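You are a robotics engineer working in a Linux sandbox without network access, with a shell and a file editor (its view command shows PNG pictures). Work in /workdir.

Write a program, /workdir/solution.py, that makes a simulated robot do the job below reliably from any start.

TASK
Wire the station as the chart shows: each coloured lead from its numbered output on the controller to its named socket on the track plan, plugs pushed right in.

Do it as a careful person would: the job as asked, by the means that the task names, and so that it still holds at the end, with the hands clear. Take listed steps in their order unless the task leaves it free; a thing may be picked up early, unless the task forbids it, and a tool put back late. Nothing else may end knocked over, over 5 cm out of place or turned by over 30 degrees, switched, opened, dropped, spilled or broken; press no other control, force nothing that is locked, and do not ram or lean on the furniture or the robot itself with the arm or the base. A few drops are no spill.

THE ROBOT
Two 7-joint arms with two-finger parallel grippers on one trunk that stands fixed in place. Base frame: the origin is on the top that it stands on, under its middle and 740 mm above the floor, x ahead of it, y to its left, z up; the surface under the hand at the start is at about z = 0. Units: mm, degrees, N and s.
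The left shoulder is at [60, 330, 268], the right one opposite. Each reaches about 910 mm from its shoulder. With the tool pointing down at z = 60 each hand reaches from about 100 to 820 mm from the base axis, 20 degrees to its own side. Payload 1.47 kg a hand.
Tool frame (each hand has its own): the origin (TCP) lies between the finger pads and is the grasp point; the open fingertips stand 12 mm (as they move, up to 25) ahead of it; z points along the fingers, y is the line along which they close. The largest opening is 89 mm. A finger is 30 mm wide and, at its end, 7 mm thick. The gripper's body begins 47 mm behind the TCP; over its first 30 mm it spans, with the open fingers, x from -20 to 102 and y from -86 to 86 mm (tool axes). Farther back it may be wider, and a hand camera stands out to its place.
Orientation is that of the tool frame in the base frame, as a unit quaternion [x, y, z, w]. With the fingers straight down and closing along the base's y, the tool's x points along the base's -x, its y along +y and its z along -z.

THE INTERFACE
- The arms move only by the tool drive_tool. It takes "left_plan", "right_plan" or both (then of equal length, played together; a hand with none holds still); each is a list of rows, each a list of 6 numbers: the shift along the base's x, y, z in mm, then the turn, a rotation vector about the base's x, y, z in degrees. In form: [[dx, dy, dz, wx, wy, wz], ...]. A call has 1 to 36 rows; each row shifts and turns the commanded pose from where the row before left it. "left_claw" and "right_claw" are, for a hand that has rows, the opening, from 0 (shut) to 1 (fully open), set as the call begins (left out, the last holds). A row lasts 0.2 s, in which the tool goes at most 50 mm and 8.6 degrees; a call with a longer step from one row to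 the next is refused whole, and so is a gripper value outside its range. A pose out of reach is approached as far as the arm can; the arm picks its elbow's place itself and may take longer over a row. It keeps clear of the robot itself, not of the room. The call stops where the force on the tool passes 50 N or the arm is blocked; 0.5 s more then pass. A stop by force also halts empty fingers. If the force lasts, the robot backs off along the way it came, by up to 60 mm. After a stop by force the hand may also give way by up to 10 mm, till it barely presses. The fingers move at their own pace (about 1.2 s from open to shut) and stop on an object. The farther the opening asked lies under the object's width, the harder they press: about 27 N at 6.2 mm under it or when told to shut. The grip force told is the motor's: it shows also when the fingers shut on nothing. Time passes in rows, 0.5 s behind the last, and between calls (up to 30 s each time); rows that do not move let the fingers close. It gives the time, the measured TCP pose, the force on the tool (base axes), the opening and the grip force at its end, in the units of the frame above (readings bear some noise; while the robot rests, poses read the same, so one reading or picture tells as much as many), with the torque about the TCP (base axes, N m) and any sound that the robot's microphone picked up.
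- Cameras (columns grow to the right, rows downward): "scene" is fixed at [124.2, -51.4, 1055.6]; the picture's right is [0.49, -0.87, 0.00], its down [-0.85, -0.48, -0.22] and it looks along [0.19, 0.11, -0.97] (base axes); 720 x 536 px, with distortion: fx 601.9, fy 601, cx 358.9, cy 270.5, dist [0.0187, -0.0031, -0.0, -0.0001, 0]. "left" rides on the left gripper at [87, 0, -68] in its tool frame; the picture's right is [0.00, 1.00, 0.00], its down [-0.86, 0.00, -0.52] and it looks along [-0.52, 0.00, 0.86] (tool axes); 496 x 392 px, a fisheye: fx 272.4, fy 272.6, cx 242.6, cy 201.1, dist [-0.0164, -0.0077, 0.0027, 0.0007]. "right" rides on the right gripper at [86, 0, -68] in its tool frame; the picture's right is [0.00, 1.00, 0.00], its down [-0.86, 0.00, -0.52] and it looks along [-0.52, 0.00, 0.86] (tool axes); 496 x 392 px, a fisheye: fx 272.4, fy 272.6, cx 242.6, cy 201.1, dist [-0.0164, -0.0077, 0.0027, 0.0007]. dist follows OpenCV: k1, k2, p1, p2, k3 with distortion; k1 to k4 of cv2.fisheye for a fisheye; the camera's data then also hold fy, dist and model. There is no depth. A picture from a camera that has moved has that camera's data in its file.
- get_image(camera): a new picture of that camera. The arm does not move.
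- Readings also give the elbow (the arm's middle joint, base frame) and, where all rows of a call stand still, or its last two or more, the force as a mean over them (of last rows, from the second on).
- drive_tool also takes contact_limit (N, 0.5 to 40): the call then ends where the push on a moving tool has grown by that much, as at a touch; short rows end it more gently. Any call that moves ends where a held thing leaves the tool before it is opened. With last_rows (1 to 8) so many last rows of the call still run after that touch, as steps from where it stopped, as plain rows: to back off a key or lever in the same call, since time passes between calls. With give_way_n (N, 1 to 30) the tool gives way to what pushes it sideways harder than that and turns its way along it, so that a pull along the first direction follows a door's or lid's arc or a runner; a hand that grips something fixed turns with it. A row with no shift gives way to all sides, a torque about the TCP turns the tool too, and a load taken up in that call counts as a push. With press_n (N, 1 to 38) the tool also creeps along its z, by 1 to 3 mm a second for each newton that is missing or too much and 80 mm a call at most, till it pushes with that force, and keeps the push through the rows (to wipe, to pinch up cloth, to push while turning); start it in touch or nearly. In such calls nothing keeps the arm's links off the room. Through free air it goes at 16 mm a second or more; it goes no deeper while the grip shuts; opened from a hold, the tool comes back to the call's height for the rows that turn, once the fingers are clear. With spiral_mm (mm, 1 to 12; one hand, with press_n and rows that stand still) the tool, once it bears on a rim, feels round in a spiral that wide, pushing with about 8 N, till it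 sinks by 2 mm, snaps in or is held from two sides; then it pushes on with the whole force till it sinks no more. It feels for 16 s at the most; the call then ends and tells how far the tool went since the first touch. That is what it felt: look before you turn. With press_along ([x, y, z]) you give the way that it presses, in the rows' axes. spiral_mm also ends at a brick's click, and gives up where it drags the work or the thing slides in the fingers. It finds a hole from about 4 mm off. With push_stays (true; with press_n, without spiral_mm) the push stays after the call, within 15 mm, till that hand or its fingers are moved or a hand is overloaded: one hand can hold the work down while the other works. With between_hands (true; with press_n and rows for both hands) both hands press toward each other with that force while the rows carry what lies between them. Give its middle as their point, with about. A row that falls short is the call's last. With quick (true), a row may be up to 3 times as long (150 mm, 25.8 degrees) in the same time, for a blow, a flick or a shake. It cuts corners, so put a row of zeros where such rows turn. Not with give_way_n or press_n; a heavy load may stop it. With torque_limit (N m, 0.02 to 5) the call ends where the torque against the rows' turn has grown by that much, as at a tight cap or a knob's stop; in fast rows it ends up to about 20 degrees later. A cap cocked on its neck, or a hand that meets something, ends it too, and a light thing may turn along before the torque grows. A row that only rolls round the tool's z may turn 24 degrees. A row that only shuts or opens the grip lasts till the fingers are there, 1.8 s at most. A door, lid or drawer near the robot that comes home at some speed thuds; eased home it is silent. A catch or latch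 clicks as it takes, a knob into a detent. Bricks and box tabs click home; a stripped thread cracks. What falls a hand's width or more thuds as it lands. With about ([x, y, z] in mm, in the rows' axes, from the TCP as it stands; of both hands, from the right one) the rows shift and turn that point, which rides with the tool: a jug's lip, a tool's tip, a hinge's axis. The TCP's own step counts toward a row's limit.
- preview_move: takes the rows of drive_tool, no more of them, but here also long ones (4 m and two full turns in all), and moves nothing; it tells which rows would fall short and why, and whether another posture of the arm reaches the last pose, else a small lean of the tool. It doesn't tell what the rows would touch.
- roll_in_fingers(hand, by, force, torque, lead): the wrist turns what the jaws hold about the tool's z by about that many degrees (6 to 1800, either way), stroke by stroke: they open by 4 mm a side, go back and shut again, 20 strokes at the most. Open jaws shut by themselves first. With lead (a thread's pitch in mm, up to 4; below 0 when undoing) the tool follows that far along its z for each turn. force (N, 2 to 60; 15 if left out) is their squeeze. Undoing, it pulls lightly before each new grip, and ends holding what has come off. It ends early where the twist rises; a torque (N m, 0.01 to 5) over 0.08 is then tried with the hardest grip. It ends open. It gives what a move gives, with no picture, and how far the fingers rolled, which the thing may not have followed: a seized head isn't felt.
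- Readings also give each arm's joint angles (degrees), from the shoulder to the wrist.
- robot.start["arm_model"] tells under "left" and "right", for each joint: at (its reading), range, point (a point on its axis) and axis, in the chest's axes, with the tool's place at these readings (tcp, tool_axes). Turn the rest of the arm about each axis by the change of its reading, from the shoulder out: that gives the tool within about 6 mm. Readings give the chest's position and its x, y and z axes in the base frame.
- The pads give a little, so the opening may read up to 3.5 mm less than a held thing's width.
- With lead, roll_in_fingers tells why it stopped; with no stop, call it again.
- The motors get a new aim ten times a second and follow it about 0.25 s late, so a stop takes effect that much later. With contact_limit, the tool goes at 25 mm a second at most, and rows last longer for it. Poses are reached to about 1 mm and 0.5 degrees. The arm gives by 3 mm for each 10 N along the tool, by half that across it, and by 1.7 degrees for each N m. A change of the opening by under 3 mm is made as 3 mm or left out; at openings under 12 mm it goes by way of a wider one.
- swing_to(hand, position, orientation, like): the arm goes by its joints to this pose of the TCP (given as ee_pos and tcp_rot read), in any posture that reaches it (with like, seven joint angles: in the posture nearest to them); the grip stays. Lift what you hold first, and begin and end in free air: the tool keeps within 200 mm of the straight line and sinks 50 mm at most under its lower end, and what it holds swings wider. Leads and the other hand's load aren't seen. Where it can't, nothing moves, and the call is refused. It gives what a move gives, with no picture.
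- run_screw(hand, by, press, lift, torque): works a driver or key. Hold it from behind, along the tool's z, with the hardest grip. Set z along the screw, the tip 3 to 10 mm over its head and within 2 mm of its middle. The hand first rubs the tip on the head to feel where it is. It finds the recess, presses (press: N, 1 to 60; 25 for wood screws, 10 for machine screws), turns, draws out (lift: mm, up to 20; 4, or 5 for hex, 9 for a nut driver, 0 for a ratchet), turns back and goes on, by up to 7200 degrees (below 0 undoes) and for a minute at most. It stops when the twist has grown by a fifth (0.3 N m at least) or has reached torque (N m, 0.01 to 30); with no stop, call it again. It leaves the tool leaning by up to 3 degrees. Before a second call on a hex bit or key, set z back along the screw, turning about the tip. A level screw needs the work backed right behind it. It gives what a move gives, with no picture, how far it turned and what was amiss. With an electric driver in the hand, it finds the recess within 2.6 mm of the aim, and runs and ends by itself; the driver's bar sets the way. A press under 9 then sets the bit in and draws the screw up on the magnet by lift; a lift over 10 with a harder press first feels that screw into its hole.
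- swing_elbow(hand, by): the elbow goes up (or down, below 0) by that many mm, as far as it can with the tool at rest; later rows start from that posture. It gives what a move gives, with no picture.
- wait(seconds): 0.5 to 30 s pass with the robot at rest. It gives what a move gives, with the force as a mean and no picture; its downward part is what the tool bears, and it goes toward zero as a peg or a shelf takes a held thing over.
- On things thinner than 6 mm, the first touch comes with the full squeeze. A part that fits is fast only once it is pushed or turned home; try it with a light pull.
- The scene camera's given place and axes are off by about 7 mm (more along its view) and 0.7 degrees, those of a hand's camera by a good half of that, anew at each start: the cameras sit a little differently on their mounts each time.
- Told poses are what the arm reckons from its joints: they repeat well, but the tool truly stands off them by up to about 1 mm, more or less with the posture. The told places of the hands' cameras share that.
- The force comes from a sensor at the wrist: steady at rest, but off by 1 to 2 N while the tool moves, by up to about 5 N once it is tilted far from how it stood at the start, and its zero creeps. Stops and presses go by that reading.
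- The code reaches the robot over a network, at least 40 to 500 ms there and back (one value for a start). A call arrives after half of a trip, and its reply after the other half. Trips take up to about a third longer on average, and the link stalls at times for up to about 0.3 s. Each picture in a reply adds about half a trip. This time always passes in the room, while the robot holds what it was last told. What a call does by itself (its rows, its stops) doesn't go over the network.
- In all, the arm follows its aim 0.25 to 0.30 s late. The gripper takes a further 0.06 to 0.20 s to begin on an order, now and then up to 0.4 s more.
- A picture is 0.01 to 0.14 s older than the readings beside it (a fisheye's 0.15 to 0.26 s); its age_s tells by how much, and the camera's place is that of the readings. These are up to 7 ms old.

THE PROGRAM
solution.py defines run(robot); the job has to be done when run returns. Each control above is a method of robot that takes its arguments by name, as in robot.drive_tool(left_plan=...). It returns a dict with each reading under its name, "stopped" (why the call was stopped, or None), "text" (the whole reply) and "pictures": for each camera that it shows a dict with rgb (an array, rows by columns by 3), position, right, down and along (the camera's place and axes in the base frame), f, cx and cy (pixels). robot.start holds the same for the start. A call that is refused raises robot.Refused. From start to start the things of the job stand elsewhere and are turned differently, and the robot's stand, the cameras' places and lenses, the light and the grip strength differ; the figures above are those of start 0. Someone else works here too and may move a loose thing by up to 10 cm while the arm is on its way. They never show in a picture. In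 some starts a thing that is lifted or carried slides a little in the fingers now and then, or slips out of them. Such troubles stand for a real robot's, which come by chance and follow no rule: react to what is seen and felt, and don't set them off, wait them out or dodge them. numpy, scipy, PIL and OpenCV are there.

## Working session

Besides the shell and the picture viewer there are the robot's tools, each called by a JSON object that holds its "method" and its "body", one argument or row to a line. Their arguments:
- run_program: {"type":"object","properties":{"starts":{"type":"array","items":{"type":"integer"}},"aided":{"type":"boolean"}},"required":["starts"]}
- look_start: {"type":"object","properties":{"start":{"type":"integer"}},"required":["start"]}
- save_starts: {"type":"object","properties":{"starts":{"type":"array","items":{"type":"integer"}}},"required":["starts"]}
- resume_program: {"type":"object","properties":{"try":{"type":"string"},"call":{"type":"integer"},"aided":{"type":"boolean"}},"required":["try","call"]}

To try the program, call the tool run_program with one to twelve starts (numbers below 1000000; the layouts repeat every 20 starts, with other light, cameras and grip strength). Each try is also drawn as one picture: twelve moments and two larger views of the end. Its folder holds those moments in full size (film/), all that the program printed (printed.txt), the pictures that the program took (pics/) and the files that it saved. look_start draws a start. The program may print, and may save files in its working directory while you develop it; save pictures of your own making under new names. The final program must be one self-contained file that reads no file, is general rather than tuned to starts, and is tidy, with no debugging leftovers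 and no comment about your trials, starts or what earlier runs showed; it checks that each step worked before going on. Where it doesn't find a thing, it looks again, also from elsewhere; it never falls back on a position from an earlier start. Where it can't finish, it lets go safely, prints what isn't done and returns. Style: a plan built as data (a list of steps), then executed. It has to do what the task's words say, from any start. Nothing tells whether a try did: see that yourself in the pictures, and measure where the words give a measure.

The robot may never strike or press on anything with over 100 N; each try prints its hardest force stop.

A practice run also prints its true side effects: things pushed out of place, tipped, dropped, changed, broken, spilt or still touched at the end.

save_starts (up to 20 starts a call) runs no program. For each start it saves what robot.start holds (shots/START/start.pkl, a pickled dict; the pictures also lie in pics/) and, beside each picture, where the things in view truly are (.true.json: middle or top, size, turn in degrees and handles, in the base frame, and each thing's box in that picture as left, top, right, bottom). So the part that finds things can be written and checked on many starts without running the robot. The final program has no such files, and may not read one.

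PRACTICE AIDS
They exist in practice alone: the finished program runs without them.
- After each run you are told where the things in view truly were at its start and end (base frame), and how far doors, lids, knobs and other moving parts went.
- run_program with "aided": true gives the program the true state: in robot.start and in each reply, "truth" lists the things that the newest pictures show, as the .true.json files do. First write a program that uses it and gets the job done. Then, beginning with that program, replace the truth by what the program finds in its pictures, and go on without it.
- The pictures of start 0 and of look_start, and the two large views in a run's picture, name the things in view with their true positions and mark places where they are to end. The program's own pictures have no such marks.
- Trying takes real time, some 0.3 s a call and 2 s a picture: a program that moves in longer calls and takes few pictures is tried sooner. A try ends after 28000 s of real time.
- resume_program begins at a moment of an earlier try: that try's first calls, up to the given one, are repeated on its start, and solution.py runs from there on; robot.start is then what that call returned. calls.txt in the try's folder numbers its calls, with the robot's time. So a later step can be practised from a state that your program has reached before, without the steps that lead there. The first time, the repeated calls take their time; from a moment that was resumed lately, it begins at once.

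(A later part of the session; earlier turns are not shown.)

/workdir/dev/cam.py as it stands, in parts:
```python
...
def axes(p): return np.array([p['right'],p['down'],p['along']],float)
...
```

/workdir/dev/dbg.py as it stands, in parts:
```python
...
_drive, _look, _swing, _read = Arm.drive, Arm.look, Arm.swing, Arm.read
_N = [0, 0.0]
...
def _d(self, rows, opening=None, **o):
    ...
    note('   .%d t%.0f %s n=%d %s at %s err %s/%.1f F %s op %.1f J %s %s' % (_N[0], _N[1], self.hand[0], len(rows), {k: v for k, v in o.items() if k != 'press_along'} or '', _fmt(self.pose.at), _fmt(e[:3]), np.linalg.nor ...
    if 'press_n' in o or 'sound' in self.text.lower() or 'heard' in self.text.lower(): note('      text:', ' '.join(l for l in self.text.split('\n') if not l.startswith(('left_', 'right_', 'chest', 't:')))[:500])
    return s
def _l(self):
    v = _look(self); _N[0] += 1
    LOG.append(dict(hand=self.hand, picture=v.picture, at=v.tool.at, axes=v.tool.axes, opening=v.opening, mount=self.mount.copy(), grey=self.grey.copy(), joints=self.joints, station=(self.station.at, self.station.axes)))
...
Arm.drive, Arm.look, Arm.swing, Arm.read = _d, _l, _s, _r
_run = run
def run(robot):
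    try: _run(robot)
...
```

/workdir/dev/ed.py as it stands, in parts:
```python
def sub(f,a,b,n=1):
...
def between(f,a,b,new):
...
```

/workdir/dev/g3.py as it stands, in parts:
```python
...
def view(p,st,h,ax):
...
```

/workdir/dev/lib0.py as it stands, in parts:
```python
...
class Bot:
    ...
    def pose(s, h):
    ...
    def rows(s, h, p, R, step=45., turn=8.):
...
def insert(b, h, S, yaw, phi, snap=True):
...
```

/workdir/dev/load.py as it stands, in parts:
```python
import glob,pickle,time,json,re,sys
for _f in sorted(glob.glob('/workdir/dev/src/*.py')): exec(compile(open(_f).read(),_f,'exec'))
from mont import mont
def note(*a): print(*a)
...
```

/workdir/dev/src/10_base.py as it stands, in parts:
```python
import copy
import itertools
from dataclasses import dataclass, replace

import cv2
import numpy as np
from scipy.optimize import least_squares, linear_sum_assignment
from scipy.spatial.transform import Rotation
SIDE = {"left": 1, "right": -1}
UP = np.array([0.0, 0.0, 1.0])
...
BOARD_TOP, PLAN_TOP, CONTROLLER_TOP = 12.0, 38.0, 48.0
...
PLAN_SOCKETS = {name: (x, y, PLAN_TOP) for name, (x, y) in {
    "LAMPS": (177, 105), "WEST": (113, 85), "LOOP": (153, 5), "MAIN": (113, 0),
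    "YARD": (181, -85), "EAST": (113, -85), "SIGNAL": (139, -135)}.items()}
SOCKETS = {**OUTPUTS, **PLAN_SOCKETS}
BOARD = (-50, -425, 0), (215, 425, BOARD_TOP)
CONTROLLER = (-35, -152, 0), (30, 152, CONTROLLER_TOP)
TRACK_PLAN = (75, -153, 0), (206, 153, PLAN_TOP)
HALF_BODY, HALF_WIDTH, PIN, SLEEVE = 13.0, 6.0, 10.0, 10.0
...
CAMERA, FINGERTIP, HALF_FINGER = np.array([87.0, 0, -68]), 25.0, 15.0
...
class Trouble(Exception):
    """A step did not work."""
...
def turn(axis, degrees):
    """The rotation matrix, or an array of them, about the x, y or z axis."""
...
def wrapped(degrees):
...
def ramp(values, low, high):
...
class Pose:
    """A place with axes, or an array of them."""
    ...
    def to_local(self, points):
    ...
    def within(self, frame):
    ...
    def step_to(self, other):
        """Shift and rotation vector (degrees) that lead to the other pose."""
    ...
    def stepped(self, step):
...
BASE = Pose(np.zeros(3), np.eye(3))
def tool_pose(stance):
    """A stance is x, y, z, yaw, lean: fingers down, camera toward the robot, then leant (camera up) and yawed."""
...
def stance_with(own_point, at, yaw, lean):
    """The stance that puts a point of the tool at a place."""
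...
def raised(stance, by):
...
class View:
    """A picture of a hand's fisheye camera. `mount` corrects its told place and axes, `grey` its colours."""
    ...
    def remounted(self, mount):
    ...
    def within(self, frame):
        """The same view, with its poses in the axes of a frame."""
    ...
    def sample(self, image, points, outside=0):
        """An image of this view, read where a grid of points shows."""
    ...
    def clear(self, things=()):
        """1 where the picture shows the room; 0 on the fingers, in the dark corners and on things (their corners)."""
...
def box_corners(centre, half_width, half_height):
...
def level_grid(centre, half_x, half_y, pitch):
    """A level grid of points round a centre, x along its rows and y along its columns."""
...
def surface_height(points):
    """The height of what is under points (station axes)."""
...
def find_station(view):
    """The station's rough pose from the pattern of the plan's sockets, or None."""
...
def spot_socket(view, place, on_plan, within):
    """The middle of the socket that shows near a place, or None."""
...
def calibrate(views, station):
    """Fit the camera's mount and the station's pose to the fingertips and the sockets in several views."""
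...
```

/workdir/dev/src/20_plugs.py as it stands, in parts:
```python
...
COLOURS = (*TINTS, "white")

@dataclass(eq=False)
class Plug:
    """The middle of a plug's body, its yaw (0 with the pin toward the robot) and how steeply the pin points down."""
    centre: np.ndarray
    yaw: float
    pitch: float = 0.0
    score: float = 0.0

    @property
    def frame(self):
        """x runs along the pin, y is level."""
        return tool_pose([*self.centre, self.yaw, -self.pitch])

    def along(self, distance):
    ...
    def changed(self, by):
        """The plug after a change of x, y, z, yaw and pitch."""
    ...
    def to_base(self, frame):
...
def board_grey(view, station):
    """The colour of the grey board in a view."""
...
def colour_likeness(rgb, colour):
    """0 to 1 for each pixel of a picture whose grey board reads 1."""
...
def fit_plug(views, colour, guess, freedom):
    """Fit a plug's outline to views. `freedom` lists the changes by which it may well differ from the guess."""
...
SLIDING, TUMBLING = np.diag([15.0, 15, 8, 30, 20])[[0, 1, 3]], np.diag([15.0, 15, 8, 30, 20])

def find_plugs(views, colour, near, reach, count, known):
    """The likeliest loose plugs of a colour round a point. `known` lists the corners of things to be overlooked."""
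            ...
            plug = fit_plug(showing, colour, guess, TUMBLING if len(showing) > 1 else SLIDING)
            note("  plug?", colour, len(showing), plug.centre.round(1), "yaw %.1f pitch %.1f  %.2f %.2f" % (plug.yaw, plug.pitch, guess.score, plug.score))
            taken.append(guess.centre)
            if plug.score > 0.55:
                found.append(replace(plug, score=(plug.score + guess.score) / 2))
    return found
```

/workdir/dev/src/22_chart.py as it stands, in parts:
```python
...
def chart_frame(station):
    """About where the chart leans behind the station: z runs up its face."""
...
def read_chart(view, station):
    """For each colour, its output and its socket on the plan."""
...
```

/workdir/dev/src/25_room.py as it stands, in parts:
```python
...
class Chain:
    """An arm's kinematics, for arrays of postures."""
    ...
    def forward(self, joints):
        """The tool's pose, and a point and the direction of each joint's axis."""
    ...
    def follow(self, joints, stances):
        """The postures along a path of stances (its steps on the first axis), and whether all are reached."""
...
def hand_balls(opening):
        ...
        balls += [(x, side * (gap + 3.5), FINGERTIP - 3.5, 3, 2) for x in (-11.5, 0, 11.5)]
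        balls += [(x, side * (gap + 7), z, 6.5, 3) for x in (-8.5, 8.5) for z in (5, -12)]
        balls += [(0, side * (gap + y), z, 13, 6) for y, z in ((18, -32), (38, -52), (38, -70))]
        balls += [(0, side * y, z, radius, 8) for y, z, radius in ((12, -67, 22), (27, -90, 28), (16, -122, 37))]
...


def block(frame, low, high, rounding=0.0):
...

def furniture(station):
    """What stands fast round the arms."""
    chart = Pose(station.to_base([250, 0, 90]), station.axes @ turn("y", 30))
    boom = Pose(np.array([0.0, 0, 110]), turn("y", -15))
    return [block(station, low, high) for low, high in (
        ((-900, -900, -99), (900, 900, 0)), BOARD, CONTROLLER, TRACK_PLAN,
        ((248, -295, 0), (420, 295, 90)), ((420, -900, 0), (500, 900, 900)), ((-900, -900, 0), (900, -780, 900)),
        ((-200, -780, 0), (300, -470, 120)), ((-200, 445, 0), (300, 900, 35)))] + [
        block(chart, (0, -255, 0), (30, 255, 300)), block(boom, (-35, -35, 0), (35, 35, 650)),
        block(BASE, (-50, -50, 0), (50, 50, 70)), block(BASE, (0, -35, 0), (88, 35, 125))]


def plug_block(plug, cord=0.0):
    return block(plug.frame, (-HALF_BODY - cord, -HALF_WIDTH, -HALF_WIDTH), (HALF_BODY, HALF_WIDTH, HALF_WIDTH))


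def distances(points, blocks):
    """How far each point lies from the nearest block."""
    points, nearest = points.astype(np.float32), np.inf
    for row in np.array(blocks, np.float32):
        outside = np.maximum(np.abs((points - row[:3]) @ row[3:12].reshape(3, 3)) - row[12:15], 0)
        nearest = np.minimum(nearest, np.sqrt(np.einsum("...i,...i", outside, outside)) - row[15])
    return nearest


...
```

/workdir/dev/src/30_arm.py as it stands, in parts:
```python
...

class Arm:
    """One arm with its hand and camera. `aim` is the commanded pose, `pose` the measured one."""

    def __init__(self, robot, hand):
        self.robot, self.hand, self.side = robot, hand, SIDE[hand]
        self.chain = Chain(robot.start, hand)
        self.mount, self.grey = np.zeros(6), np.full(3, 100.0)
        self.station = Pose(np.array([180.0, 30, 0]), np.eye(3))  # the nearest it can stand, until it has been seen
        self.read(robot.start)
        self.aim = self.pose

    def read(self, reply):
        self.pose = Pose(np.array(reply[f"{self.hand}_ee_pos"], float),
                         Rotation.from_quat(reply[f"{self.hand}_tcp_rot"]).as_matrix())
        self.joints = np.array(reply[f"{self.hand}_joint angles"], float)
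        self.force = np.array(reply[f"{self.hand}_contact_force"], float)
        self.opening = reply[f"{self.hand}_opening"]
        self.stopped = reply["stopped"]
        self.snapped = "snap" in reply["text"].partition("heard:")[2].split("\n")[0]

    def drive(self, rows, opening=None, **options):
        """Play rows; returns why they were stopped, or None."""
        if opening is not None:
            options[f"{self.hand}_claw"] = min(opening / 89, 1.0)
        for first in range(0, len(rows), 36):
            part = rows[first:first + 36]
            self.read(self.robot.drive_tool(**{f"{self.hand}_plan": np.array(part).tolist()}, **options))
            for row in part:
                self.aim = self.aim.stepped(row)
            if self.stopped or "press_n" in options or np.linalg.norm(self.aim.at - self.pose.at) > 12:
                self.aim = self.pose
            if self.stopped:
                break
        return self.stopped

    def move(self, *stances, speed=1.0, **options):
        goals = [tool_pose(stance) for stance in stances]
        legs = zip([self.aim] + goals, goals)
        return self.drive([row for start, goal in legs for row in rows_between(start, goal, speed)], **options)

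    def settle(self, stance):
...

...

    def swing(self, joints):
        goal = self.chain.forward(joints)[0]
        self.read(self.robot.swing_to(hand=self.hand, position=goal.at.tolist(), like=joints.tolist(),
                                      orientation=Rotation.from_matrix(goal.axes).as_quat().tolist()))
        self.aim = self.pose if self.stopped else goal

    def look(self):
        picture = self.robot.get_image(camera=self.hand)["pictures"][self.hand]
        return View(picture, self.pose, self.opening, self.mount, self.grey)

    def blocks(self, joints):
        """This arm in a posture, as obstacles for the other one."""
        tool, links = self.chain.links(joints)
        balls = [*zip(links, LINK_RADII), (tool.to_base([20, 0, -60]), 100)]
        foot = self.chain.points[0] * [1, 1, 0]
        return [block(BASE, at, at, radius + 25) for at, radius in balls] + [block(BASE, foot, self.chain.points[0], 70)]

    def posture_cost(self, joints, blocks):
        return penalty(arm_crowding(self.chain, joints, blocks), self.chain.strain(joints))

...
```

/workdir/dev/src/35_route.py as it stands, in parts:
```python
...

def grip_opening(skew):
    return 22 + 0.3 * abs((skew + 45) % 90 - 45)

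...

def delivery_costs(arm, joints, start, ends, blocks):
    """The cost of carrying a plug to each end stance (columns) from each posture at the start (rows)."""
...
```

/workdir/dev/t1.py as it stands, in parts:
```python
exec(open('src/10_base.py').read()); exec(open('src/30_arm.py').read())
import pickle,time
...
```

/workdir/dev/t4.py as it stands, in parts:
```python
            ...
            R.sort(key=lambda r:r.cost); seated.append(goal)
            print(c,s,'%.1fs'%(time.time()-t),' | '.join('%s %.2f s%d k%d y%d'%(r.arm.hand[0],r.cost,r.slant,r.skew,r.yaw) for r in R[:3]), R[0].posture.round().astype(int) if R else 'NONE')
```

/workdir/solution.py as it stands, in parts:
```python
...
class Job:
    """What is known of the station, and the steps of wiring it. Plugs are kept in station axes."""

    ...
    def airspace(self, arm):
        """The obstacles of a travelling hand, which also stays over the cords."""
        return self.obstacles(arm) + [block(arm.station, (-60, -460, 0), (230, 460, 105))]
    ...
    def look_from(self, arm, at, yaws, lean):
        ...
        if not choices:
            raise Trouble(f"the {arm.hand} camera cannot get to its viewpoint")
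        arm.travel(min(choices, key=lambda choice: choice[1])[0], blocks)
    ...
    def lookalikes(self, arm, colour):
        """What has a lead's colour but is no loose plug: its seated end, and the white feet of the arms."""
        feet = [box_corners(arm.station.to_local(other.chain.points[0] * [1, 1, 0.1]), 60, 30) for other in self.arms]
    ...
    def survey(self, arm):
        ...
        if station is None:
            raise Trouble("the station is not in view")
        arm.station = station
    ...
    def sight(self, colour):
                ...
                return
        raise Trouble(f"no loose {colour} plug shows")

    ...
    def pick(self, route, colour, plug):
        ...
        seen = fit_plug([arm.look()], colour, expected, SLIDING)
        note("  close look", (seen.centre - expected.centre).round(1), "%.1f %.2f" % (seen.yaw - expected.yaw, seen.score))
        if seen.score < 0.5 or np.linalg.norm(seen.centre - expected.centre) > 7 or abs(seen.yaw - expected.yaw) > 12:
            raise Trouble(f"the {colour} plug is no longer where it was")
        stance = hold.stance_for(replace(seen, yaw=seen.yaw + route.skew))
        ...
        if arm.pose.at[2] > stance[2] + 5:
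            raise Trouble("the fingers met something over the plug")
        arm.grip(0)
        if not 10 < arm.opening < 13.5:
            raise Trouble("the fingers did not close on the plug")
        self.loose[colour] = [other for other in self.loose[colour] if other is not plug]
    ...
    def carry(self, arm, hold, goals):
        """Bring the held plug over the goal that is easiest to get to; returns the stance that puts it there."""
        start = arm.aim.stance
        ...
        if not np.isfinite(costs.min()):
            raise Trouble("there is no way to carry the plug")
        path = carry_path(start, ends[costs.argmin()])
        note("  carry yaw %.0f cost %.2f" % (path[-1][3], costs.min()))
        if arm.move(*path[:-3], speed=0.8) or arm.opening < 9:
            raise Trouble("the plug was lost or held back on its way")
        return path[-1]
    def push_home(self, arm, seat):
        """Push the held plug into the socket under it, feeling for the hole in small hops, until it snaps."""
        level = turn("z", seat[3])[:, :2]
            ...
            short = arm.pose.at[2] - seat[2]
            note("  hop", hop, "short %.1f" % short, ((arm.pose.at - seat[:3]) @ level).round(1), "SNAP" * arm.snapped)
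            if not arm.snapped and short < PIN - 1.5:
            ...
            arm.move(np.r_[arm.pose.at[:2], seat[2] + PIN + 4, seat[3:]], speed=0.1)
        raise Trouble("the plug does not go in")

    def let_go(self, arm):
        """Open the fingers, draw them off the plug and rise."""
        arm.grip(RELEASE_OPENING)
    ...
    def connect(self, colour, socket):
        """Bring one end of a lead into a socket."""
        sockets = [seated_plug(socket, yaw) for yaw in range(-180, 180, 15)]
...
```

View /tmp/a.png

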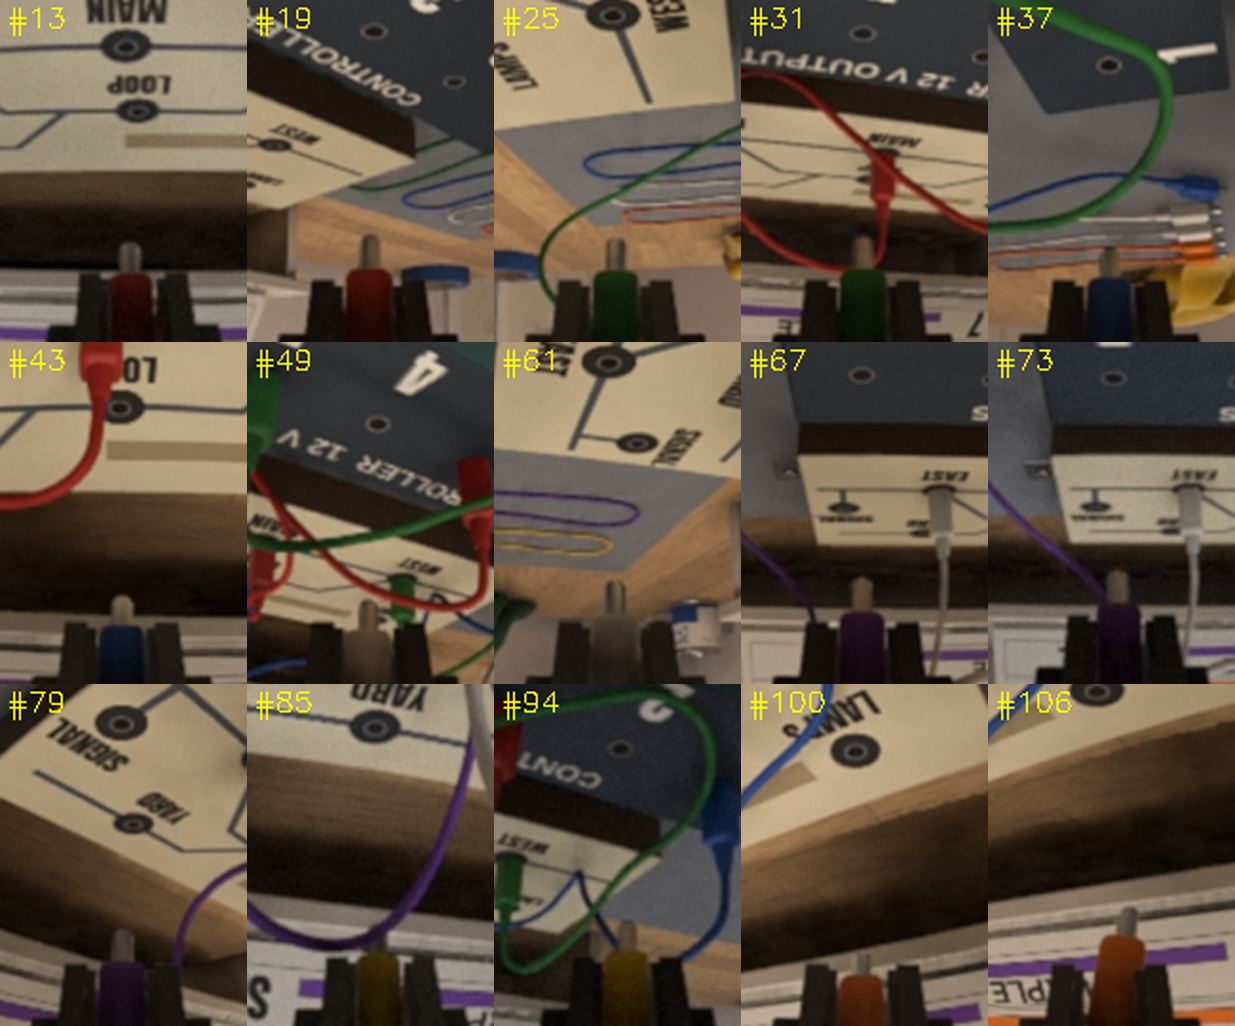

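View /workdir/runs/011_start17/film.png

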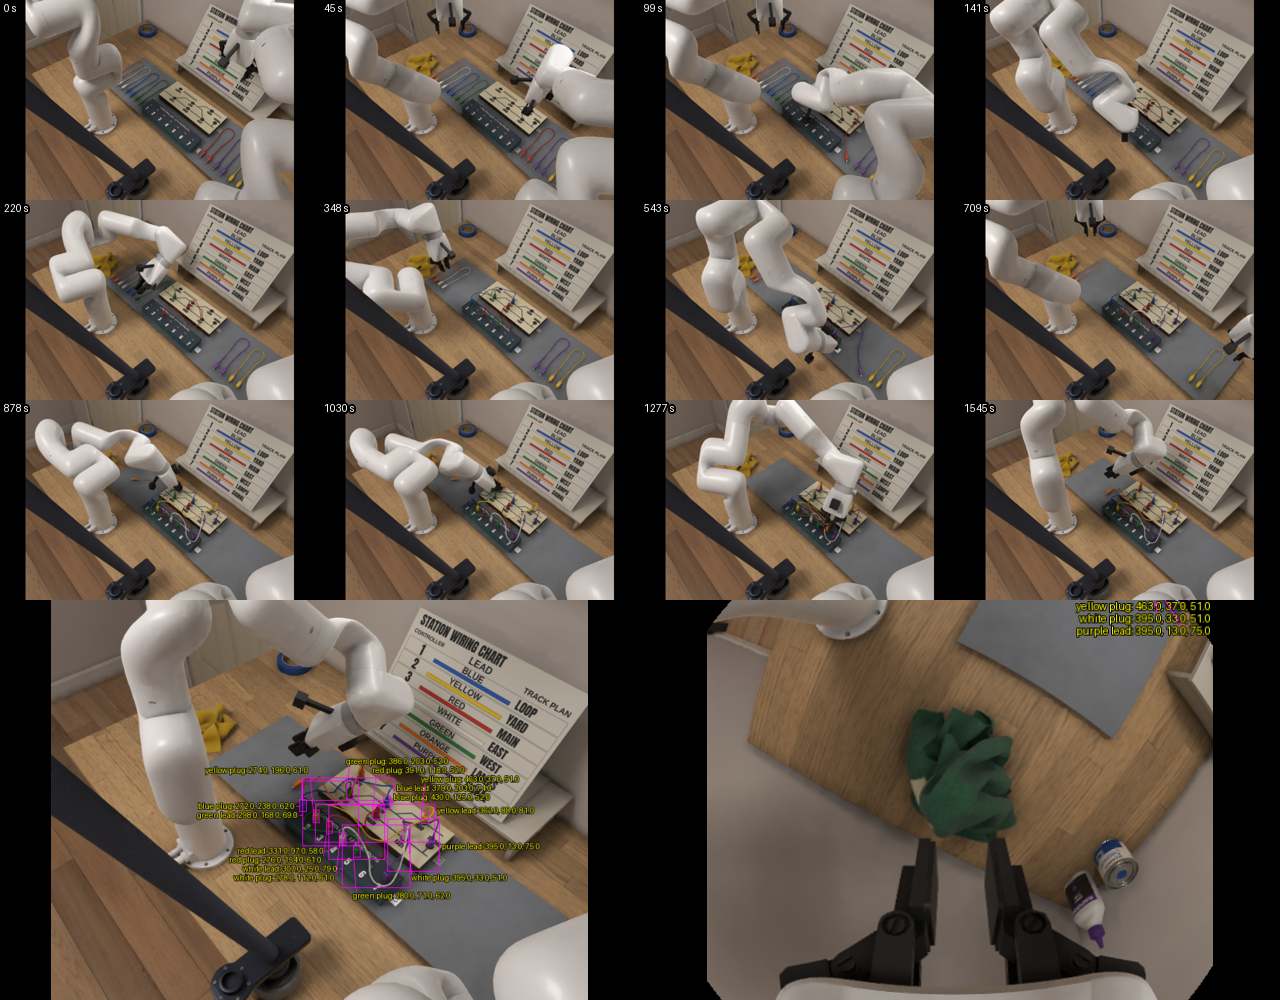

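```bash
cd /workdir/dev; cp -r src src_v1; python3 - <<'EOF'
from ed import *
sub('src/10_base.py','''import copy
import itertools
from dataclasses import dataclass, replace
''','''import copy
import itertools
from collections import Counter
from contextlib import contextmanager
from dataclasses import dataclass, replace
from functools import partial
''')
# ---- plugs
sub('src/20_plugs.py','''def find_plugs(views''','''def settled(plug):
    """A fitted plug, corrected by what the surface or the socket that bears it allows."""
    for socket in SOCKETS.values():
        if plug.pitch > 65 and np.linalg.norm(plug.centre[:2] - socket[:2]) < 5:
            return replace(plug, centre=np.r_[socket[:2], plug.centre[2]], pitch=90.0)
    flat = surface_height(plug.centre) + HALF_WIDTH
    pitch = max(plug.pitch, -np.degrees(np.arcsin(ramp(plug.centre[2] - flat, 0, HALF_BODY))))
    pitch -= np.clip(pitch, -1.5, 1.5)
    height = flat + HALF_BODY * abs(np.sin(np.radians(pitch)))
    if abs(plug.pitch) > 20 or plug.centre[2] > height + 2.5:
        return plug
    return replace(plug, centre=np.r_[plug.centre[:2], height], pitch=pitch)


def find_plugs(views''')
sub('src/20_plugs.py','''                found.append(replace(plug, score=(plug.score + guess.score) / 2))
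    return found
''','''                found.append(replace(settled(plug), score=(plug.score + guess.score) / 2))
    return found


def seated_plug(socket, yaw=0.0):
    return Plug(np.array(SOCKETS[socket]) + HALF_BODY * UP, yaw, 90.0)


def shows_seated(views, colour, socket):
    """Whether one of some views shows a plug of a colour standing in a socket."""
    points = level_grid(seated_plug(socket).centre, 3, 3, 3).reshape(-1, 1, 3) + np.outer([-7, 0, 7], UP)
    shares = [view.sample(colour_likeness(view.rgb, colour) * view.clear(), points).mean() for view in views]
    note("  seated?", colour, socket, np.round(shares, 2))
    return max(shares) > 0.5
''')
# ---- room
sub('src/25_room.py','''        balls += [(x, side * (gap + 7), z, 6.5, 3) for x in (-8.5, 8.5) for z in (5, -12)]
''','''        balls += [(x, side * (gap + 11), z, 3, 3) for x in (-12.5, 12.5) for z in (9, -4, -17)]
        balls += [(0, side * (gap + 7), z, 7, 3) for z in (4, -12)]
''')
between('src/25_room.py','def furniture(station):','def distances','''def furniture(station):
    """What stands round the arms: table, equipment, chart, walls, the clutter at both ends, and the camera's mast."""
    boom = Pose(np.array([0.0, 0, 110]), turn("y", -15))
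    return [block(station, low, high) for low, high in (
        ((-900, -900, -99), (900, 900, 0)), BOARD, CONTROLLER, TRACK_PLAN, ((248, -295, 0), (420, 295, 90)),
        ((420, -900, 0), (500, 900, 900)), ((170, -900, 600), (420, 900, 900)), ((-900, -900, 0), (900, -715, 900)),
        ((-200, -780, 0), (300, -470, 120)), ((-200, 445, 0), (300, 900, 35)))] + [
        block(chart_frame(station), (0, -255, 0), (30, 255, 300)), block(boom, (-35, -35, 0), (35, 35, 650)),
        block(BASE, (-50, -50, 0), (50, 50, 70)), block(BASE, (0, -35, 0), (88, 35, 125))]


def plug_block(plug):
    sleeve = SLEEVE * (plug.pitch > 70)
    return block(plug.frame, (-HALF_BODY - sleeve, -HALF_WIDTH, -HALF_WIDTH), (HALF_BODY, HALF_WIDTH, HALF_WIDTH))


def stub_block(plug):
    """The stiff beginning of a plug's cord."""
    return block(plug.frame, (-HALF_BODY - SLEEVE - 20, 0, 0), (0, 0, 0), 3)


''')
# ---- arm
between('src/30_arm.py','class Arm:','    def move(self','''class Arm:
    """One arm with its hand and camera. `aim` is the commanded pose, `pose` the measured one."""

    def __init__(self, robot, hand):
        self.robot, self.hand, self.side = robot, hand, SIDE[hand]
        self.chain = Chain(robot.start, hand)
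        self.mount, self.grey = np.zeros(6), np.full(3, 100.0)
        self.station = Pose(np.array([180.0, 30, 0]), np.eye(3))  # the nearest it can stand, until it has been seen
        self.snapped = False
        self.read(robot.start)
        self.aim = self.pose

    def read(self, reply):
        self.pose = Pose(np.array(reply[f"{self.hand}_ee_pos"], float),
                         Rotation.from_quat(reply[f"{self.hand}_tcp_rot"]).as_matrix())
        self.joints = np.array(reply[f"{self.hand}_joint angles"], float)
        self.force = np.array(reply[f"{self.hand}_contact_force"], float)
        self.opening = reply[f"{self.hand}_opening"]
        self.stopped = reply["stopped"]
        self.snapped |= "snap" in reply["text"].partition("heard:")[2].split("\\n")[0]

    def call(self, control, **arguments):
        try:
            self.read(control(**arguments))
        except self.robot.Refused as refusal:
            raise Trouble(f"the {self.hand} arm refuses a move: {refusal}") from None

    @property
    def holds_plug(self):
        return 10 < self.opening < 13.5

    def drive(self, rows, opening=None, **options):
        """Play rows; returns why they were not played to the end, or None."""
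        if opening is not None:
            options[f"{self.hand}_claw"] = min(opening / 89, 1.0)
        for first in range(0, len(rows), 36):
            part = rows[first:first + 36]
            self.call(self.robot.drive_tool, **{f"{self.hand}_plan": np.array(part).tolist()}, **options)
            for row in part:
                self.aim = self.aim.stepped(row)
            lack = self.pose.step_to(self.aim)
            if self.stopped or np.linalg.norm(lack[:3]) > 8 or np.linalg.norm(lack[3:]) > 4:
                self.aim = self.pose
                return self.stopped or "the arm fell short"
        return None

    def shift(self, by, speed, **options):
        return self.drive(rows_between(self.aim, Pose(self.aim.at + by, self.aim.axes), speed), **options)

''')
between('src/30_arm.py','    def swing(self','    def posture_cost','''    def swing(self, joints):
        goal = self.chain.forward(joints)[0]
        self.call(self.robot.swing_to, hand=self.hand, position=goal.at.tolist(), like=joints.tolist(),
                  orientation=Rotation.from_matrix(goal.axes).as_quat().tolist())
        self.aim = self.pose if self.stopped else goal

    def look(self):
        self.call(self.robot.wait, seconds=0.5)  # pictures lag behind the readings
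        picture = self.robot.get_image(camera=self.hand)["pictures"][self.hand]
        return View(picture, self.pose, self.opening, self.mount, self.grey)

    def blocks(self, joints):
        """This arm in a posture, as obstacles for the other one."""
        tool, links = self.chain.links(joints)
        balls = [*zip(links, LINK_RADII), (tool.to_base([20, 0, -60]), 100)]
        foot = self.chain.points[0] * [1, 1, 0]
        return [block(BASE, at, at, radius + 25) for at, radius in balls] + [block(BASE, foot, self.chain.points[0], 95)]

''')
# ---- route
between('src/35_route.py','@dataclass\nclass Route:','def grip_opening','''@dataclass
class Route:
    """How an arm takes a plug: its posture over the plug, the slant, and how far the hand is yawed from the plug."""
    cost: float
    arm: Arm
    plug: Plug
    posture: np.ndarray
    slant: float
    skew: float


''')
between('src/35_route.py','def delivery_costs',None,'''def delivery_costs(arm, joints, start, ends, blocks, stubs):
    """The cost of carrying a plug to each end stance (columns) from each posture at the start (rows)."""
    path = carry_path(start, ends)
    postures, reached = arm.chain.follow(np.repeat(joints[:, None], len(ends), 1), path)
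    hand = hand_crowding(tool_pose(path[2:]), RELEASE_OPENING, blocks).max(0)
    cords = np.minimum(hand_crowding(tool_pose(ends), 12, blocks + stubs), 2) ** 2 / 3
    twist = np.abs(wrapped(ends[:, 3] - start[3])) / 181
    costs = arm.posture_cost(postures[2::2], blocks).max(0) + arm.posture_cost(postures[-1], blocks)
    return np.where(reached, costs + cords + penalty(hand, twist), np.inf)


def routes(arm, plug, goals, slants, blocks, stubs):
    """The best route for each slant that can bring a plug to one of some goals (all in station axes)."""
    skews = np.array([0, -10, 10, -20, 20, -30, 30] if plug.pitch < 70 else [0, 90, 180, -90])
    for slant in slants:
        hold = Hold.ideal(slant)
        starts = [hold.stance_for(replace(plug, yaw=plug.yaw + skew).to_base(arm.station)) for skew in skews]
        grip_costs = [penalty(hand_crowding(tool_pose(raised(start, [1, 15])), grip_opening(skew), blocks).max())
                      + (skew % 90 > 0) * (skew / 25) ** 2 for skew, start in zip(skews, starts)]
        ends = np.array([hold.stance_for(goal.to_base(arm.station)) for goal in goals])
        ends = ends[hand_crowding(tool_pose(ends), RELEASE_OPENING, blocks) < 1]
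        for choice in np.argsort(grip_costs)[:3]:
            if not np.isfinite(grip_costs[choice]) or not len(ends):
                break
            start = starts[choice]
            joints, costs = arm.postures(start, blocks, 8)
            if len(joints):
                costs = costs + delivery_costs(arm, joints, start, ends, blocks, stubs).min(1) + grip_costs[choice]
                if np.isfinite(costs.min()):
                    above = arm.chain.follow(joints[costs.argmin()], np.linspace(start, lifted(start), 4))[0][-1]
                    yield Route(costs.min(), arm, plug, above, slant, skews[choice])
                    break


''')
EOF
cat > src/50_job.py <<'EOF'
# ---------------------------------------------------------------- the job

SEARCH_PLACES = [Plug(np.array([x, y, BOARD_TOP]), 0.0) for x, y in (
    (50, 0), (40, 200), (40, -200), (40, 380), (40, -380), (150, 200), (150, -200), (-110, 170), (-110, -170))]
ELSEWHERE = np.array([(0, 0, 0), (-30, 25, 15), (20, -30, 0), (-25, -25, 30)])
HOPS = ((0, 0), (-2.5, 0), (2.5, 0), (-5, 0), (5, 0), (-1.2, 2.2), (1.2, -2.2))
CORD_REACH = 275.0
DETOUR_COST = 1.5


class Job:
    """What is known of the station, and the steps of wiring it. Plugs are kept in station axes."""

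    def __init__(self, robot):
        self.arms = [Arm(robot, hand) for hand in SIDE]
        self.doubt = (-85, 85)  # how far to either side the station may stand from where the arms take it to be
        self.wiring = {}
        self.loose = {colour: [] for colour in COLOURS}
        self.seated = {colour: {} for colour in COLOURS}
        self.attempt = 0
        self.tried = Counter()

    # ---- moving about

    def obstacles(self, arm, but=None, parked=False):
        blocks = [row for aside in self.doubt for row in furniture(arm.station.stepped(np.r_[0, aside, np.zeros(4)]))]
        for colour in COLOURS:
            blocks += [plug_block(plug.to_base(arm.station))
                       for plug in [*self.loose[colour], *self.seated[colour].values()] if plug is not but]
        for other in self.arms:
            if other is not arm:
                blocks += other.blocks(PARKED if parked else other.joints)
        return blocks

    def stubs(self, arm):
        return [stub_block(plug.to_base(arm.station)) for plugs in self.seated.values() for plug in plugs.values()]

    def airspace(self, arm):
        """The obstacles of a travelling hand, which also stays over the cords."""
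        return self.obstacles(arm) + [block(arm.station, (-60, -460, 0), (230, 460, 105))]

    def park(self, arm):
        if np.abs(arm.joints - PARKED).max() > 10:
            arm.travel(PARKED, self.airspace(arm))

    def make_way(self, arm):
        for other in self.arms:
            if other is not arm:
                self.park(other)

    def look_from(self, arm, at, yaws, lean):
        """A view with the camera near a point (station axes), at the most comfortable of some yaws."""
        self.make_way(arm)
        blocks, choices = self.airspace(arm), []
        for shift in np.roll(ELSEWHERE, -self.attempt, 0):
            for yaw in yaws:
                stance = stance_with(CAMERA, arm.station.to_base(at + shift), arm.station.yaw + yaw, lean)
                if hand_crowding(tool_pose(stance), arm.opening, blocks) < 1:
                    choices += zip(*arm.postures(stance, blocks, 1))
            if choices:
                arm.travel(min(choices, key=lambda choice: choice[1])[0], blocks)
                return arm.look()
        raise Trouble(f"the {arm.hand} camera cannot get to its viewpoint")

    def look_down(self, arm, x, y, z):
        at = (np.clip(x, -110, 160), y, z)
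        return self.look_from(arm, at, arm.side * np.array([0, 30, 60, 90]), 15).within(arm.station)

    # ---- looking

    def locate_station(self, arm):
        """Find the station, and learn how the camera sits on its mount and how it renders colours."""
        side = arm.side
        if arm.opening < 88:
            arm.grip(89)
        views = [self.look_from(arm, (110, side * 60 - 30, 400), [side * 10], 15)]
        station = find_station(views[0])
        if station is None:
            raise Trouble("the station is not in view")
        for other in self.arms if len(self.doubt) > 1 else [arm]:
            other.station = station
        self.doubt = (0,)
        for x, y, z, yaw, lean in ((70, 40, 270, 70, 10), (80, 130, 250, -15, 35), (-20, -130, 250, 20, -15)):
            views.append(self.look_from(arm, (x, side * y, z), [side * yaw], lean))
        arm.mount, arm.station = calibrate(views, station)
        arm.grey = board_grey(views[0].remounted(arm.mount), arm.station)
        note("station", arm.station.at.round(1), "%.2f" % arm.station.yaw, arm.mount.round(2))

    def lookalikes(self, arm, colour):
        """What has a lead's colour but is no loose plug: its seated end, and the white feet of the arms."""
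        feet = [box_corners(arm.station.to_local(other.chain.points[0] * [1, 1, 0.1]), 60, 30) for other in self.arms]
        return feet + [box_corners(plug.centre + 4 * UP, 9, 19) for plug in self.seated[colour].values()]

    def locate_leads(self, arm):
        """Find the plugs on an arm's side of the board."""
        near = np.array([30, arm.side * 300, 260])
        views = [self.look_from(arm, near, [arm.side * 30], 15).within(arm.station)]
        for colour in COLOURS:
            found = self.loose[colour] + find_plugs(views, colour, near, 170, 2, self.lookalikes(arm, colour))
            best = sorted(found, key=lambda plug: -plug.score)[:2]
            self.loose[colour] = sorted(best, key=lambda plug: abs(plug.centre[1]))

    def study_chart(self):
        arm = self.arms[(self.attempt + 1) % 2]
        self.wiring = read_chart(self.look_from(arm, (50, 0, 385), [0], -42), arm.station)

    def plugs_near(self, guess, colour):
        """The loose plugs of a colour round a guess, seen from both of its sides; the nearest first."""
        arm = min(self.arms, key=lambda arm: -arm.side * guess.centre[1])
        spots = sorted(guess.frame.to_base([(0, -65, 0), (0, 65, 0)]), key=lambda spot: arm.side * spot[1])
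        views = [self.look_down(arm, x + 10, y, 230) for x, y, _ in spots]
        found = find_plugs(views, colour, guess.centre, 160, 2 - len(self.seated[colour]), self.lookalikes(arm, colour))
        return sorted((plug for plug in found if plug.score > (0.7 if self.attempt < 2 else 0.55)),
                      key=lambda plug: np.linalg.norm(plug.centre - guess.centre))

    def sight(self, colour):
        """A loose plug of a lead, looked for first where one was last."""
        known = self.loose[colour]
        last = (known + SEARCH_PLACES)[0].centre
        for guess in known + sorted(SEARCH_PLACES, key=lambda place: np.linalg.norm(place.centre - last)):
            found = self.plugs_near(guess, colour)
            if found and (np.linalg.norm((found[0].centre - guess.centre)[:2]) > 45
                          or abs(np.sin(np.radians(found[0].yaw - guess.yaw))) > 0.6):
                guess = found[0]
                found = self.plugs_near(guess, colour)
            if found:
                unseen = [plug for plug in known if np.linalg.norm(plug.centre - guess.centre) > 100]
                self.loose[colour] = (found + unseen)[:2 - len(self.seated[colour])]
                return found[0]
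        raise Trouble(f"no loose {colour} plug shows")

    def inspect(self):
        """See that every plug that was pushed in still stands in its socket."""
        views = [self.look_down(self.arms[0], x, y, 270) for x, y in ((140, 130), (-30, 110), (-30, -90), (140, -110))]
        for colour, plugs in self.seated.items():
            for socket in [socket for socket in plugs if not shows_seated(views, colour, socket)]:
                self.loose[colour].append(plugs.pop(socket))

    # ---- handling a plug

    def best_route(self, plug, goals, slants):
        """The easiest route, shunning what was tried before in this step."""
        found = [replace(route, cost=route.cost + self.tried[arm, route.slant]) for arm in self.arms
                 for route in routes(arm, plug, goals, slants, self.obstacles(arm, plug, parked=True), self.stubs(arm))]
        note(' | '.join('%s %.2f s%d k%d' % (r.arm.hand[0], r.cost, r.slant, r.skew) for r in sorted(found, key=lambda r: r.cost)[:4]))
        return min(found, key=lambda route: route.cost, default=None)

    def pick(self, route, colour):
        """From over a loose plug, have a close look, go down and take it; returns how it is held."""
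        arm, hold, expected = route.arm, Hold.ideal(route.slant), route.plug.to_base(route.arm.station)
        arm.move(raised(hold.stance_for(replace(expected, yaw=expected.yaw + route.skew)), 55), opening=45, speed=0.5)
        seen = fit_plug([arm.look()], colour, expected, SLIDING)
        note("  close look", (seen.centre - expected.centre).round(1), "%.1f %.2f" % (seen.yaw - expected.yaw, seen.score))
        if seen.score < 0.5 or np.linalg.norm(seen.centre - expected.centre) > 7 or abs(seen.yaw - expected.yaw) > 12:
            raise Trouble(f"the {colour} plug is no longer where it was")
        stance = hold.stance_for(replace(seen, yaw=seen.yaw + route.skew))
        arm.move(raised(stance, 45), opening=grip_opening(route.skew))
        arm.move(raised(stance, 14), speed=0.2, contact_limit=5)
        arm.settle(raised(stance, 14))
        touched = arm.move(raised(stance, -3), speed=0.04, contact_limit=3.5)
        if arm.pose.at[2] > stance[2] + 5:
            raise Trouble("the fingers met something over the plug")
        corners = arm.station.to_local(arm.pose.to_base([(-HALF_FINGER, 0, FINGERTIP), (HALF_FINGER, 0, FINGERTIP)]))
        higher = (corners[:, 2] - surface_height(route.plug.centre)).min()
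        note("  down to", (arm.pose.at - stance[:3]).round(1), "touched" * bool(touched), "%.1f" % higher)
        if touched and abs(higher) < 1.5:  # the surface under the plug is now known by touch
            seen = seen.changed(np.r_[0, 0, higher, 0, 0])
        arm.grip(0)
        if not arm.holds_plug:
            raise Trouble("the fingers did not close on the plug")
        peek(arm)
        return replace(hold, centre=arm.pose.to_local(seen.centre) * [1, 0, 1])

    def carry(self, arm, hold, goals, needs_room=True):
        """Bring the held plug over the goal that is easiest to get to; returns the stance that puts it there."""
        start = arm.aim.stance
        ends = np.array([hold.stance_for(goal.to_base(arm.station)) for goal in goals])
        costs = delivery_costs(arm, arm.joints[None], start, raised(ends, 1.5), self.obstacles(arm), self.stubs(arm))[0]
        if needs_room and not np.isfinite(costs.min()):
            raise Trouble("there is no way to carry the plug")
        path = carry_path(start, ends[costs.argmin()])
        note("  carry yaw %.0f cost %.2f" % (path[-1][3], costs.min()))
        if arm.move(*path[:-3], speed=0.7, contact_limit=15) or not arm.holds_plug:
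            raise Trouble("the plug was lost or held back on its way")
        return path[-1]

    def sighted_seat(self, arm, socket, seat):
        """The stance that seats the held plug, corrected halfway by where the socket shows from over it."""
        place = arm.station.to_base(SOCKETS[socket])
        spotted = spot_socket(arm.look(), place, socket in PLAN_SOCKETS, 4)
        note("  socket", None if spotted is None else ((spotted - place) @ turn("z", seat[3])).round(1))
        return seat if spotted is None else seat + np.r_[(spotted - place) / 2, 0, 0]

    def push_home(self, arm, seat):
        """Push the held plug into the socket under it, feeling for the hole in small hops, until it snaps."""
        def push(force):
            arm.shift((seat[2] - 14 - arm.aim.at[2]) * UP, 0.035, contact_limit=force)
            note("    push", force, "short %.1f" % (arm.pose.at[2] - seat[2]), ((arm.pose.at - seat[:3]) @ level).round(1), "SNAP" * arm.snapped)
            return arm.pose.at[2]

        level, arm.snapped = turn("z", seat[3])[:, :2], False
        for hop in HOPS:
            over = raised(seat + np.r_[level @ hop, 0, 0], PIN + 5)
            arm.move(over, speed=0.15, contact_limit=8)
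            arm.settle(over)
            note("  hop", hop)
            if hop == (0, 0): peek(arm)
            mouth = min(push(3.5), seat[2] + PIN + 1.5)
            push(9)
            entered = arm.snapped or push(16) < mouth - 1.5
            if entered:
                push(28)
            if arm.snapped:
                return
            peek(arm)
            arm.shift((over[2] - arm.aim.at[2]) * UP, 0.1)
            if entered or not arm.holds_plug:
                break
        raise Trouble("the plug does not go in")

    def let_go(self, arm):
        """Open the fingers, draw them off the plug and rise."""
        arm.grip(max(arm.opening, RELEASE_OPENING))
        back = arm.aim.at - arm.aim.axes[:, 2] * 40
        for goal in (back, back, np.r_[back[:2], max(back[2], CARRY_HEIGHT)]):
            if np.linalg.norm(goal - arm.aim.at) > 3:
                arm.shift(goal - arm.aim.at, 0.2, contact_limit=6)
        peek(arm)

    def resting_places(self, colour):
        """Places beside the boxes, off the other leads and within the cord's reach, where a plug can be laid down."""
        places = [Plug(np.array([x, side * y, BOARD_TOP + HALF_WIDTH]), -side * yaw)
                  for side in (-1, 1) for x in (0, 60) for y in (205, 240, 275) for yaw in (0, 40)]
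        places = [place for place in places
                  if all(np.linalg.norm(place.centre - plug.centre) < CORD_REACH for plug in self.seated[colour].values())]
        leads = [plug.along(np.arange(-170, 30, 10)) for plugs in self.loose.values() for plug in plugs]
        free = [place for place in places if all(np.linalg.norm(lead - place.centre, axis=1).min() > 24 for lead in leads)]
        return free or places

    def lay_down(self, arm, hold, places):
        end = self.carry(arm, hold, places, needs_room=False)
        arm.move(raised(end, 10), speed=0.2, contact_limit=6)
        arm.move(raised(end, -1), speed=0.05, contact_limit=3.5)

    @contextmanager
    def holding(self, route, colour):
        """Take a plug; afterwards lay it down, unless it has snapped into a socket, and let go."""
        arm = route.arm
        self.tried[arm, route.slant] += 1
        self.make_way(arm)
        arm.travel(route.posture, self.airspace(arm))
        try:
            hold, arm.snapped = self.pick(route, colour), False
            self.loose[colour].remove(route.plug)
            origin = hold.plug(arm.pose.within(arm.station))
            try:
                yield hold
            except Trouble as trouble:
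                note("TROUBLE (holding)", trouble)
                if arm.holds_plug:
                    self.lay_down(arm, hold, [origin] + self.resting_places(colour))
                raise
            finally:
                if not arm.snapped:
                    self.loose[colour].insert(0, hold.plug(arm.pose.within(arm.station)))
        finally:
            self.let_go(arm)

    def route_to(self, colour, goals):
        """A route that brings a plug of a lead to a goal. One that lies awkwardly is first laid elsewhere."""
        for detours in itertools.count():
            plug = self.sight(colour)
            direct = self.best_route(plug, goals, PLUGGING_SLANTS)
            if direct and direct.cost < DETOUR_COST * (1 + detours + self.attempt):
                return direct
            places = self.resting_places(colour)
            detour = self.best_route(plug, places, LAYING_SLANTS) if detours < 2 else None
            if direct and not (detour and detour.cost + DETOUR_COST < direct.cost):
                return direct
            if detour is None:
                self.loose[colour].reverse()
                raise Trouble(f"no hand can take the {colour} plug where it lies")
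            with self.holding(detour, colour) as hold:
                self.lay_down(detour.arm, hold, places)

    def connect(self, colour, socket):
        """Bring one end of a lead into a socket."""
        note("==", colour, socket)
        goals = [seated_plug(socket, yaw) for yaw in range(-180, 180, 15)]
        route = self.route_to(colour, goals)
        with self.holding(route, colour) as hold:
            arm = route.arm
            seat = self.sighted_seat(arm, socket, self.carry(arm, hold, goals))
            self.push_home(arm, seat)
            self.seated[colour][socket] = seated_plug(socket, seat[3] - arm.station.yaw)

    # ---- the plans

    def preparation(self):
        plan = []
        for arm in self.arms:
            plan += [Step(f"find the station with the {arm.hand} camera", partial(self.locate_station, arm)),
                     Step(f"find the leads on the {arm.hand}", partial(self.locate_leads, arm))]
        return plan + [Step("read the chart", self.study_chart)]

    def connections(self):
        """The steps still to do: the leads that lie nearest first, and of each its nearer socket first."""
        lying = {colour: (plugs + SEARCH_PLACES)[0].centre for colour, plugs in self.loose.items()}
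        return [Step(f"plug the {colour} lead into {socket}", partial(self.connect, colour, socket), tries=6)
                for colour in sorted(self.wiring, key=lambda colour: abs(lying[colour][1]))
                for socket in sorted(self.wiring[colour], key=lambda name: np.linalg.norm(SOCKETS[name] - lying[colour]))
                if socket not in self.seated[colour]]

    def ending(self):
        return [Step(f"bring the {arm.hand} hand clear", partial(self.park, arm)) for arm in reversed(self.arms)]

    def execute(self, plan):
        """Do the steps of a plan, each until it works or its tries are spent; returns those that are not done."""
        undone = []
        for step in plan:
            self.tried.clear()
            for self.attempt in range(step.tries):
                try:
                    step.action()
                    break
                except Trouble as trouble:
                    note("TROUBLE", trouble)
            else:
                undone.append(step)
        return undone


@dataclass
class Step:
    purpose: str
    action: object
    tries: int = 4


def run(robot):
    job = Job(robot)
    undone = job.execute(job.preparation())
    if not undone:
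        for _ in range(2):
            job.execute(job.connections())
            undone = job.execute([Step("inspect the plugs", job.inspect)]) + job.connections()
            if not undone:
                break
    undone += job.execute(job.ending())
    print("\n".join(f"Not done: {step.purpose}" for step in undone) or "The station is wired.")
EOF
python3 - <<'EOF'
import sys; sys.path.insert(0,'/workdir/dev')
from ed import *
sub('dbg.py','_run = run\n','def peek(arm): arm.look()\n_run = run\n')
sub('dbg.py',"    if 'press_n' in o or 'sound' in self.text.lower() or 'heard' in self.text.lower():","    if 'heard' in self.text.lower() and 'snap' not in self.text or 'fell short' in (s or '') or 'left the' in (s or ''):")
sub('dbg.py',"v = _look(self); _N[0] += 1","v = _look(self); _N[0] += 2")
EOF
./build.sh; python3 - <<'EOF'
import sys; sys.path.insert(0,'/workdir/dev')
from load import *
print([c[:2] for c in pickle.load(open('/workdir/dev/charts.pkl','rb'))])
EOF
cat t8.py | head -40; ls ../shots/0
```

```text
1289 ../solution.py
[(1, 'left'), (4, 'left'), (6, 'left'), (14, 'left'), (17, 'left'), (18, 'left')]
from load import *
ims=[]
for run in ('011_start0','011_start7','011_start17'):
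    V=views(run)
    for hand in SIDE:
        for lo,hi in ((43,47),):
            vs=[v for v in V if v.hand==hand and lo<v.opening<hi]
            ys,zs=np.arange(-40,40.01,0.125),np.arange(34,9.9,-0.125)
            g=np.stack(np.broadcast_arrays(15.0,ys[None,:],zs[:,None]),-1)
            im=np.median([v.sample(v.picture['rgb'].astype(np.float32),v.tool.to_base(g)) for v in vs],0)
            b=bgr(im*2); b[:,320]=(0,255,255); b[int((34-23.5)*8)]=(0,255,255)
            gr=im.mean(2); prof=gr[(zs<20)&(zs>15)].mean(0); d=np.gradient(cv2.GaussianBlur(prof[None],(0,0),3)[0])
            l=ys[np.argmin(np.where((ys<-24)&(ys>-35),d,0))]; r=ys[np.argmax(np.where((ys>24)&(ys<35),d,0))]
            tips=[]
            for c in (l+3,r-3):
                p=gr[:,np.abs(ys-c)<1.5].mean(1); d=np.gradient(cv2.GaussianBlur(p[None],(0,0),3)[0]); tips.append(zs[np.argmin(np.where((zs>16)&(zs<30),d,0))])
            print(run,hand,len(vs),'mid %.2f width %.2f'%((l+r)/2,r-l),'tips',np.round(tips,2),'op %.1f'%np.mean([v.opening for v in vs]),vs[0].mount, vs[0].station.at,'%.2f'%vs[0].station.yaw)
            ims.append(b)
mont(ims,'/tmp/a.png',2,1.0)
pics
start.pkl
```

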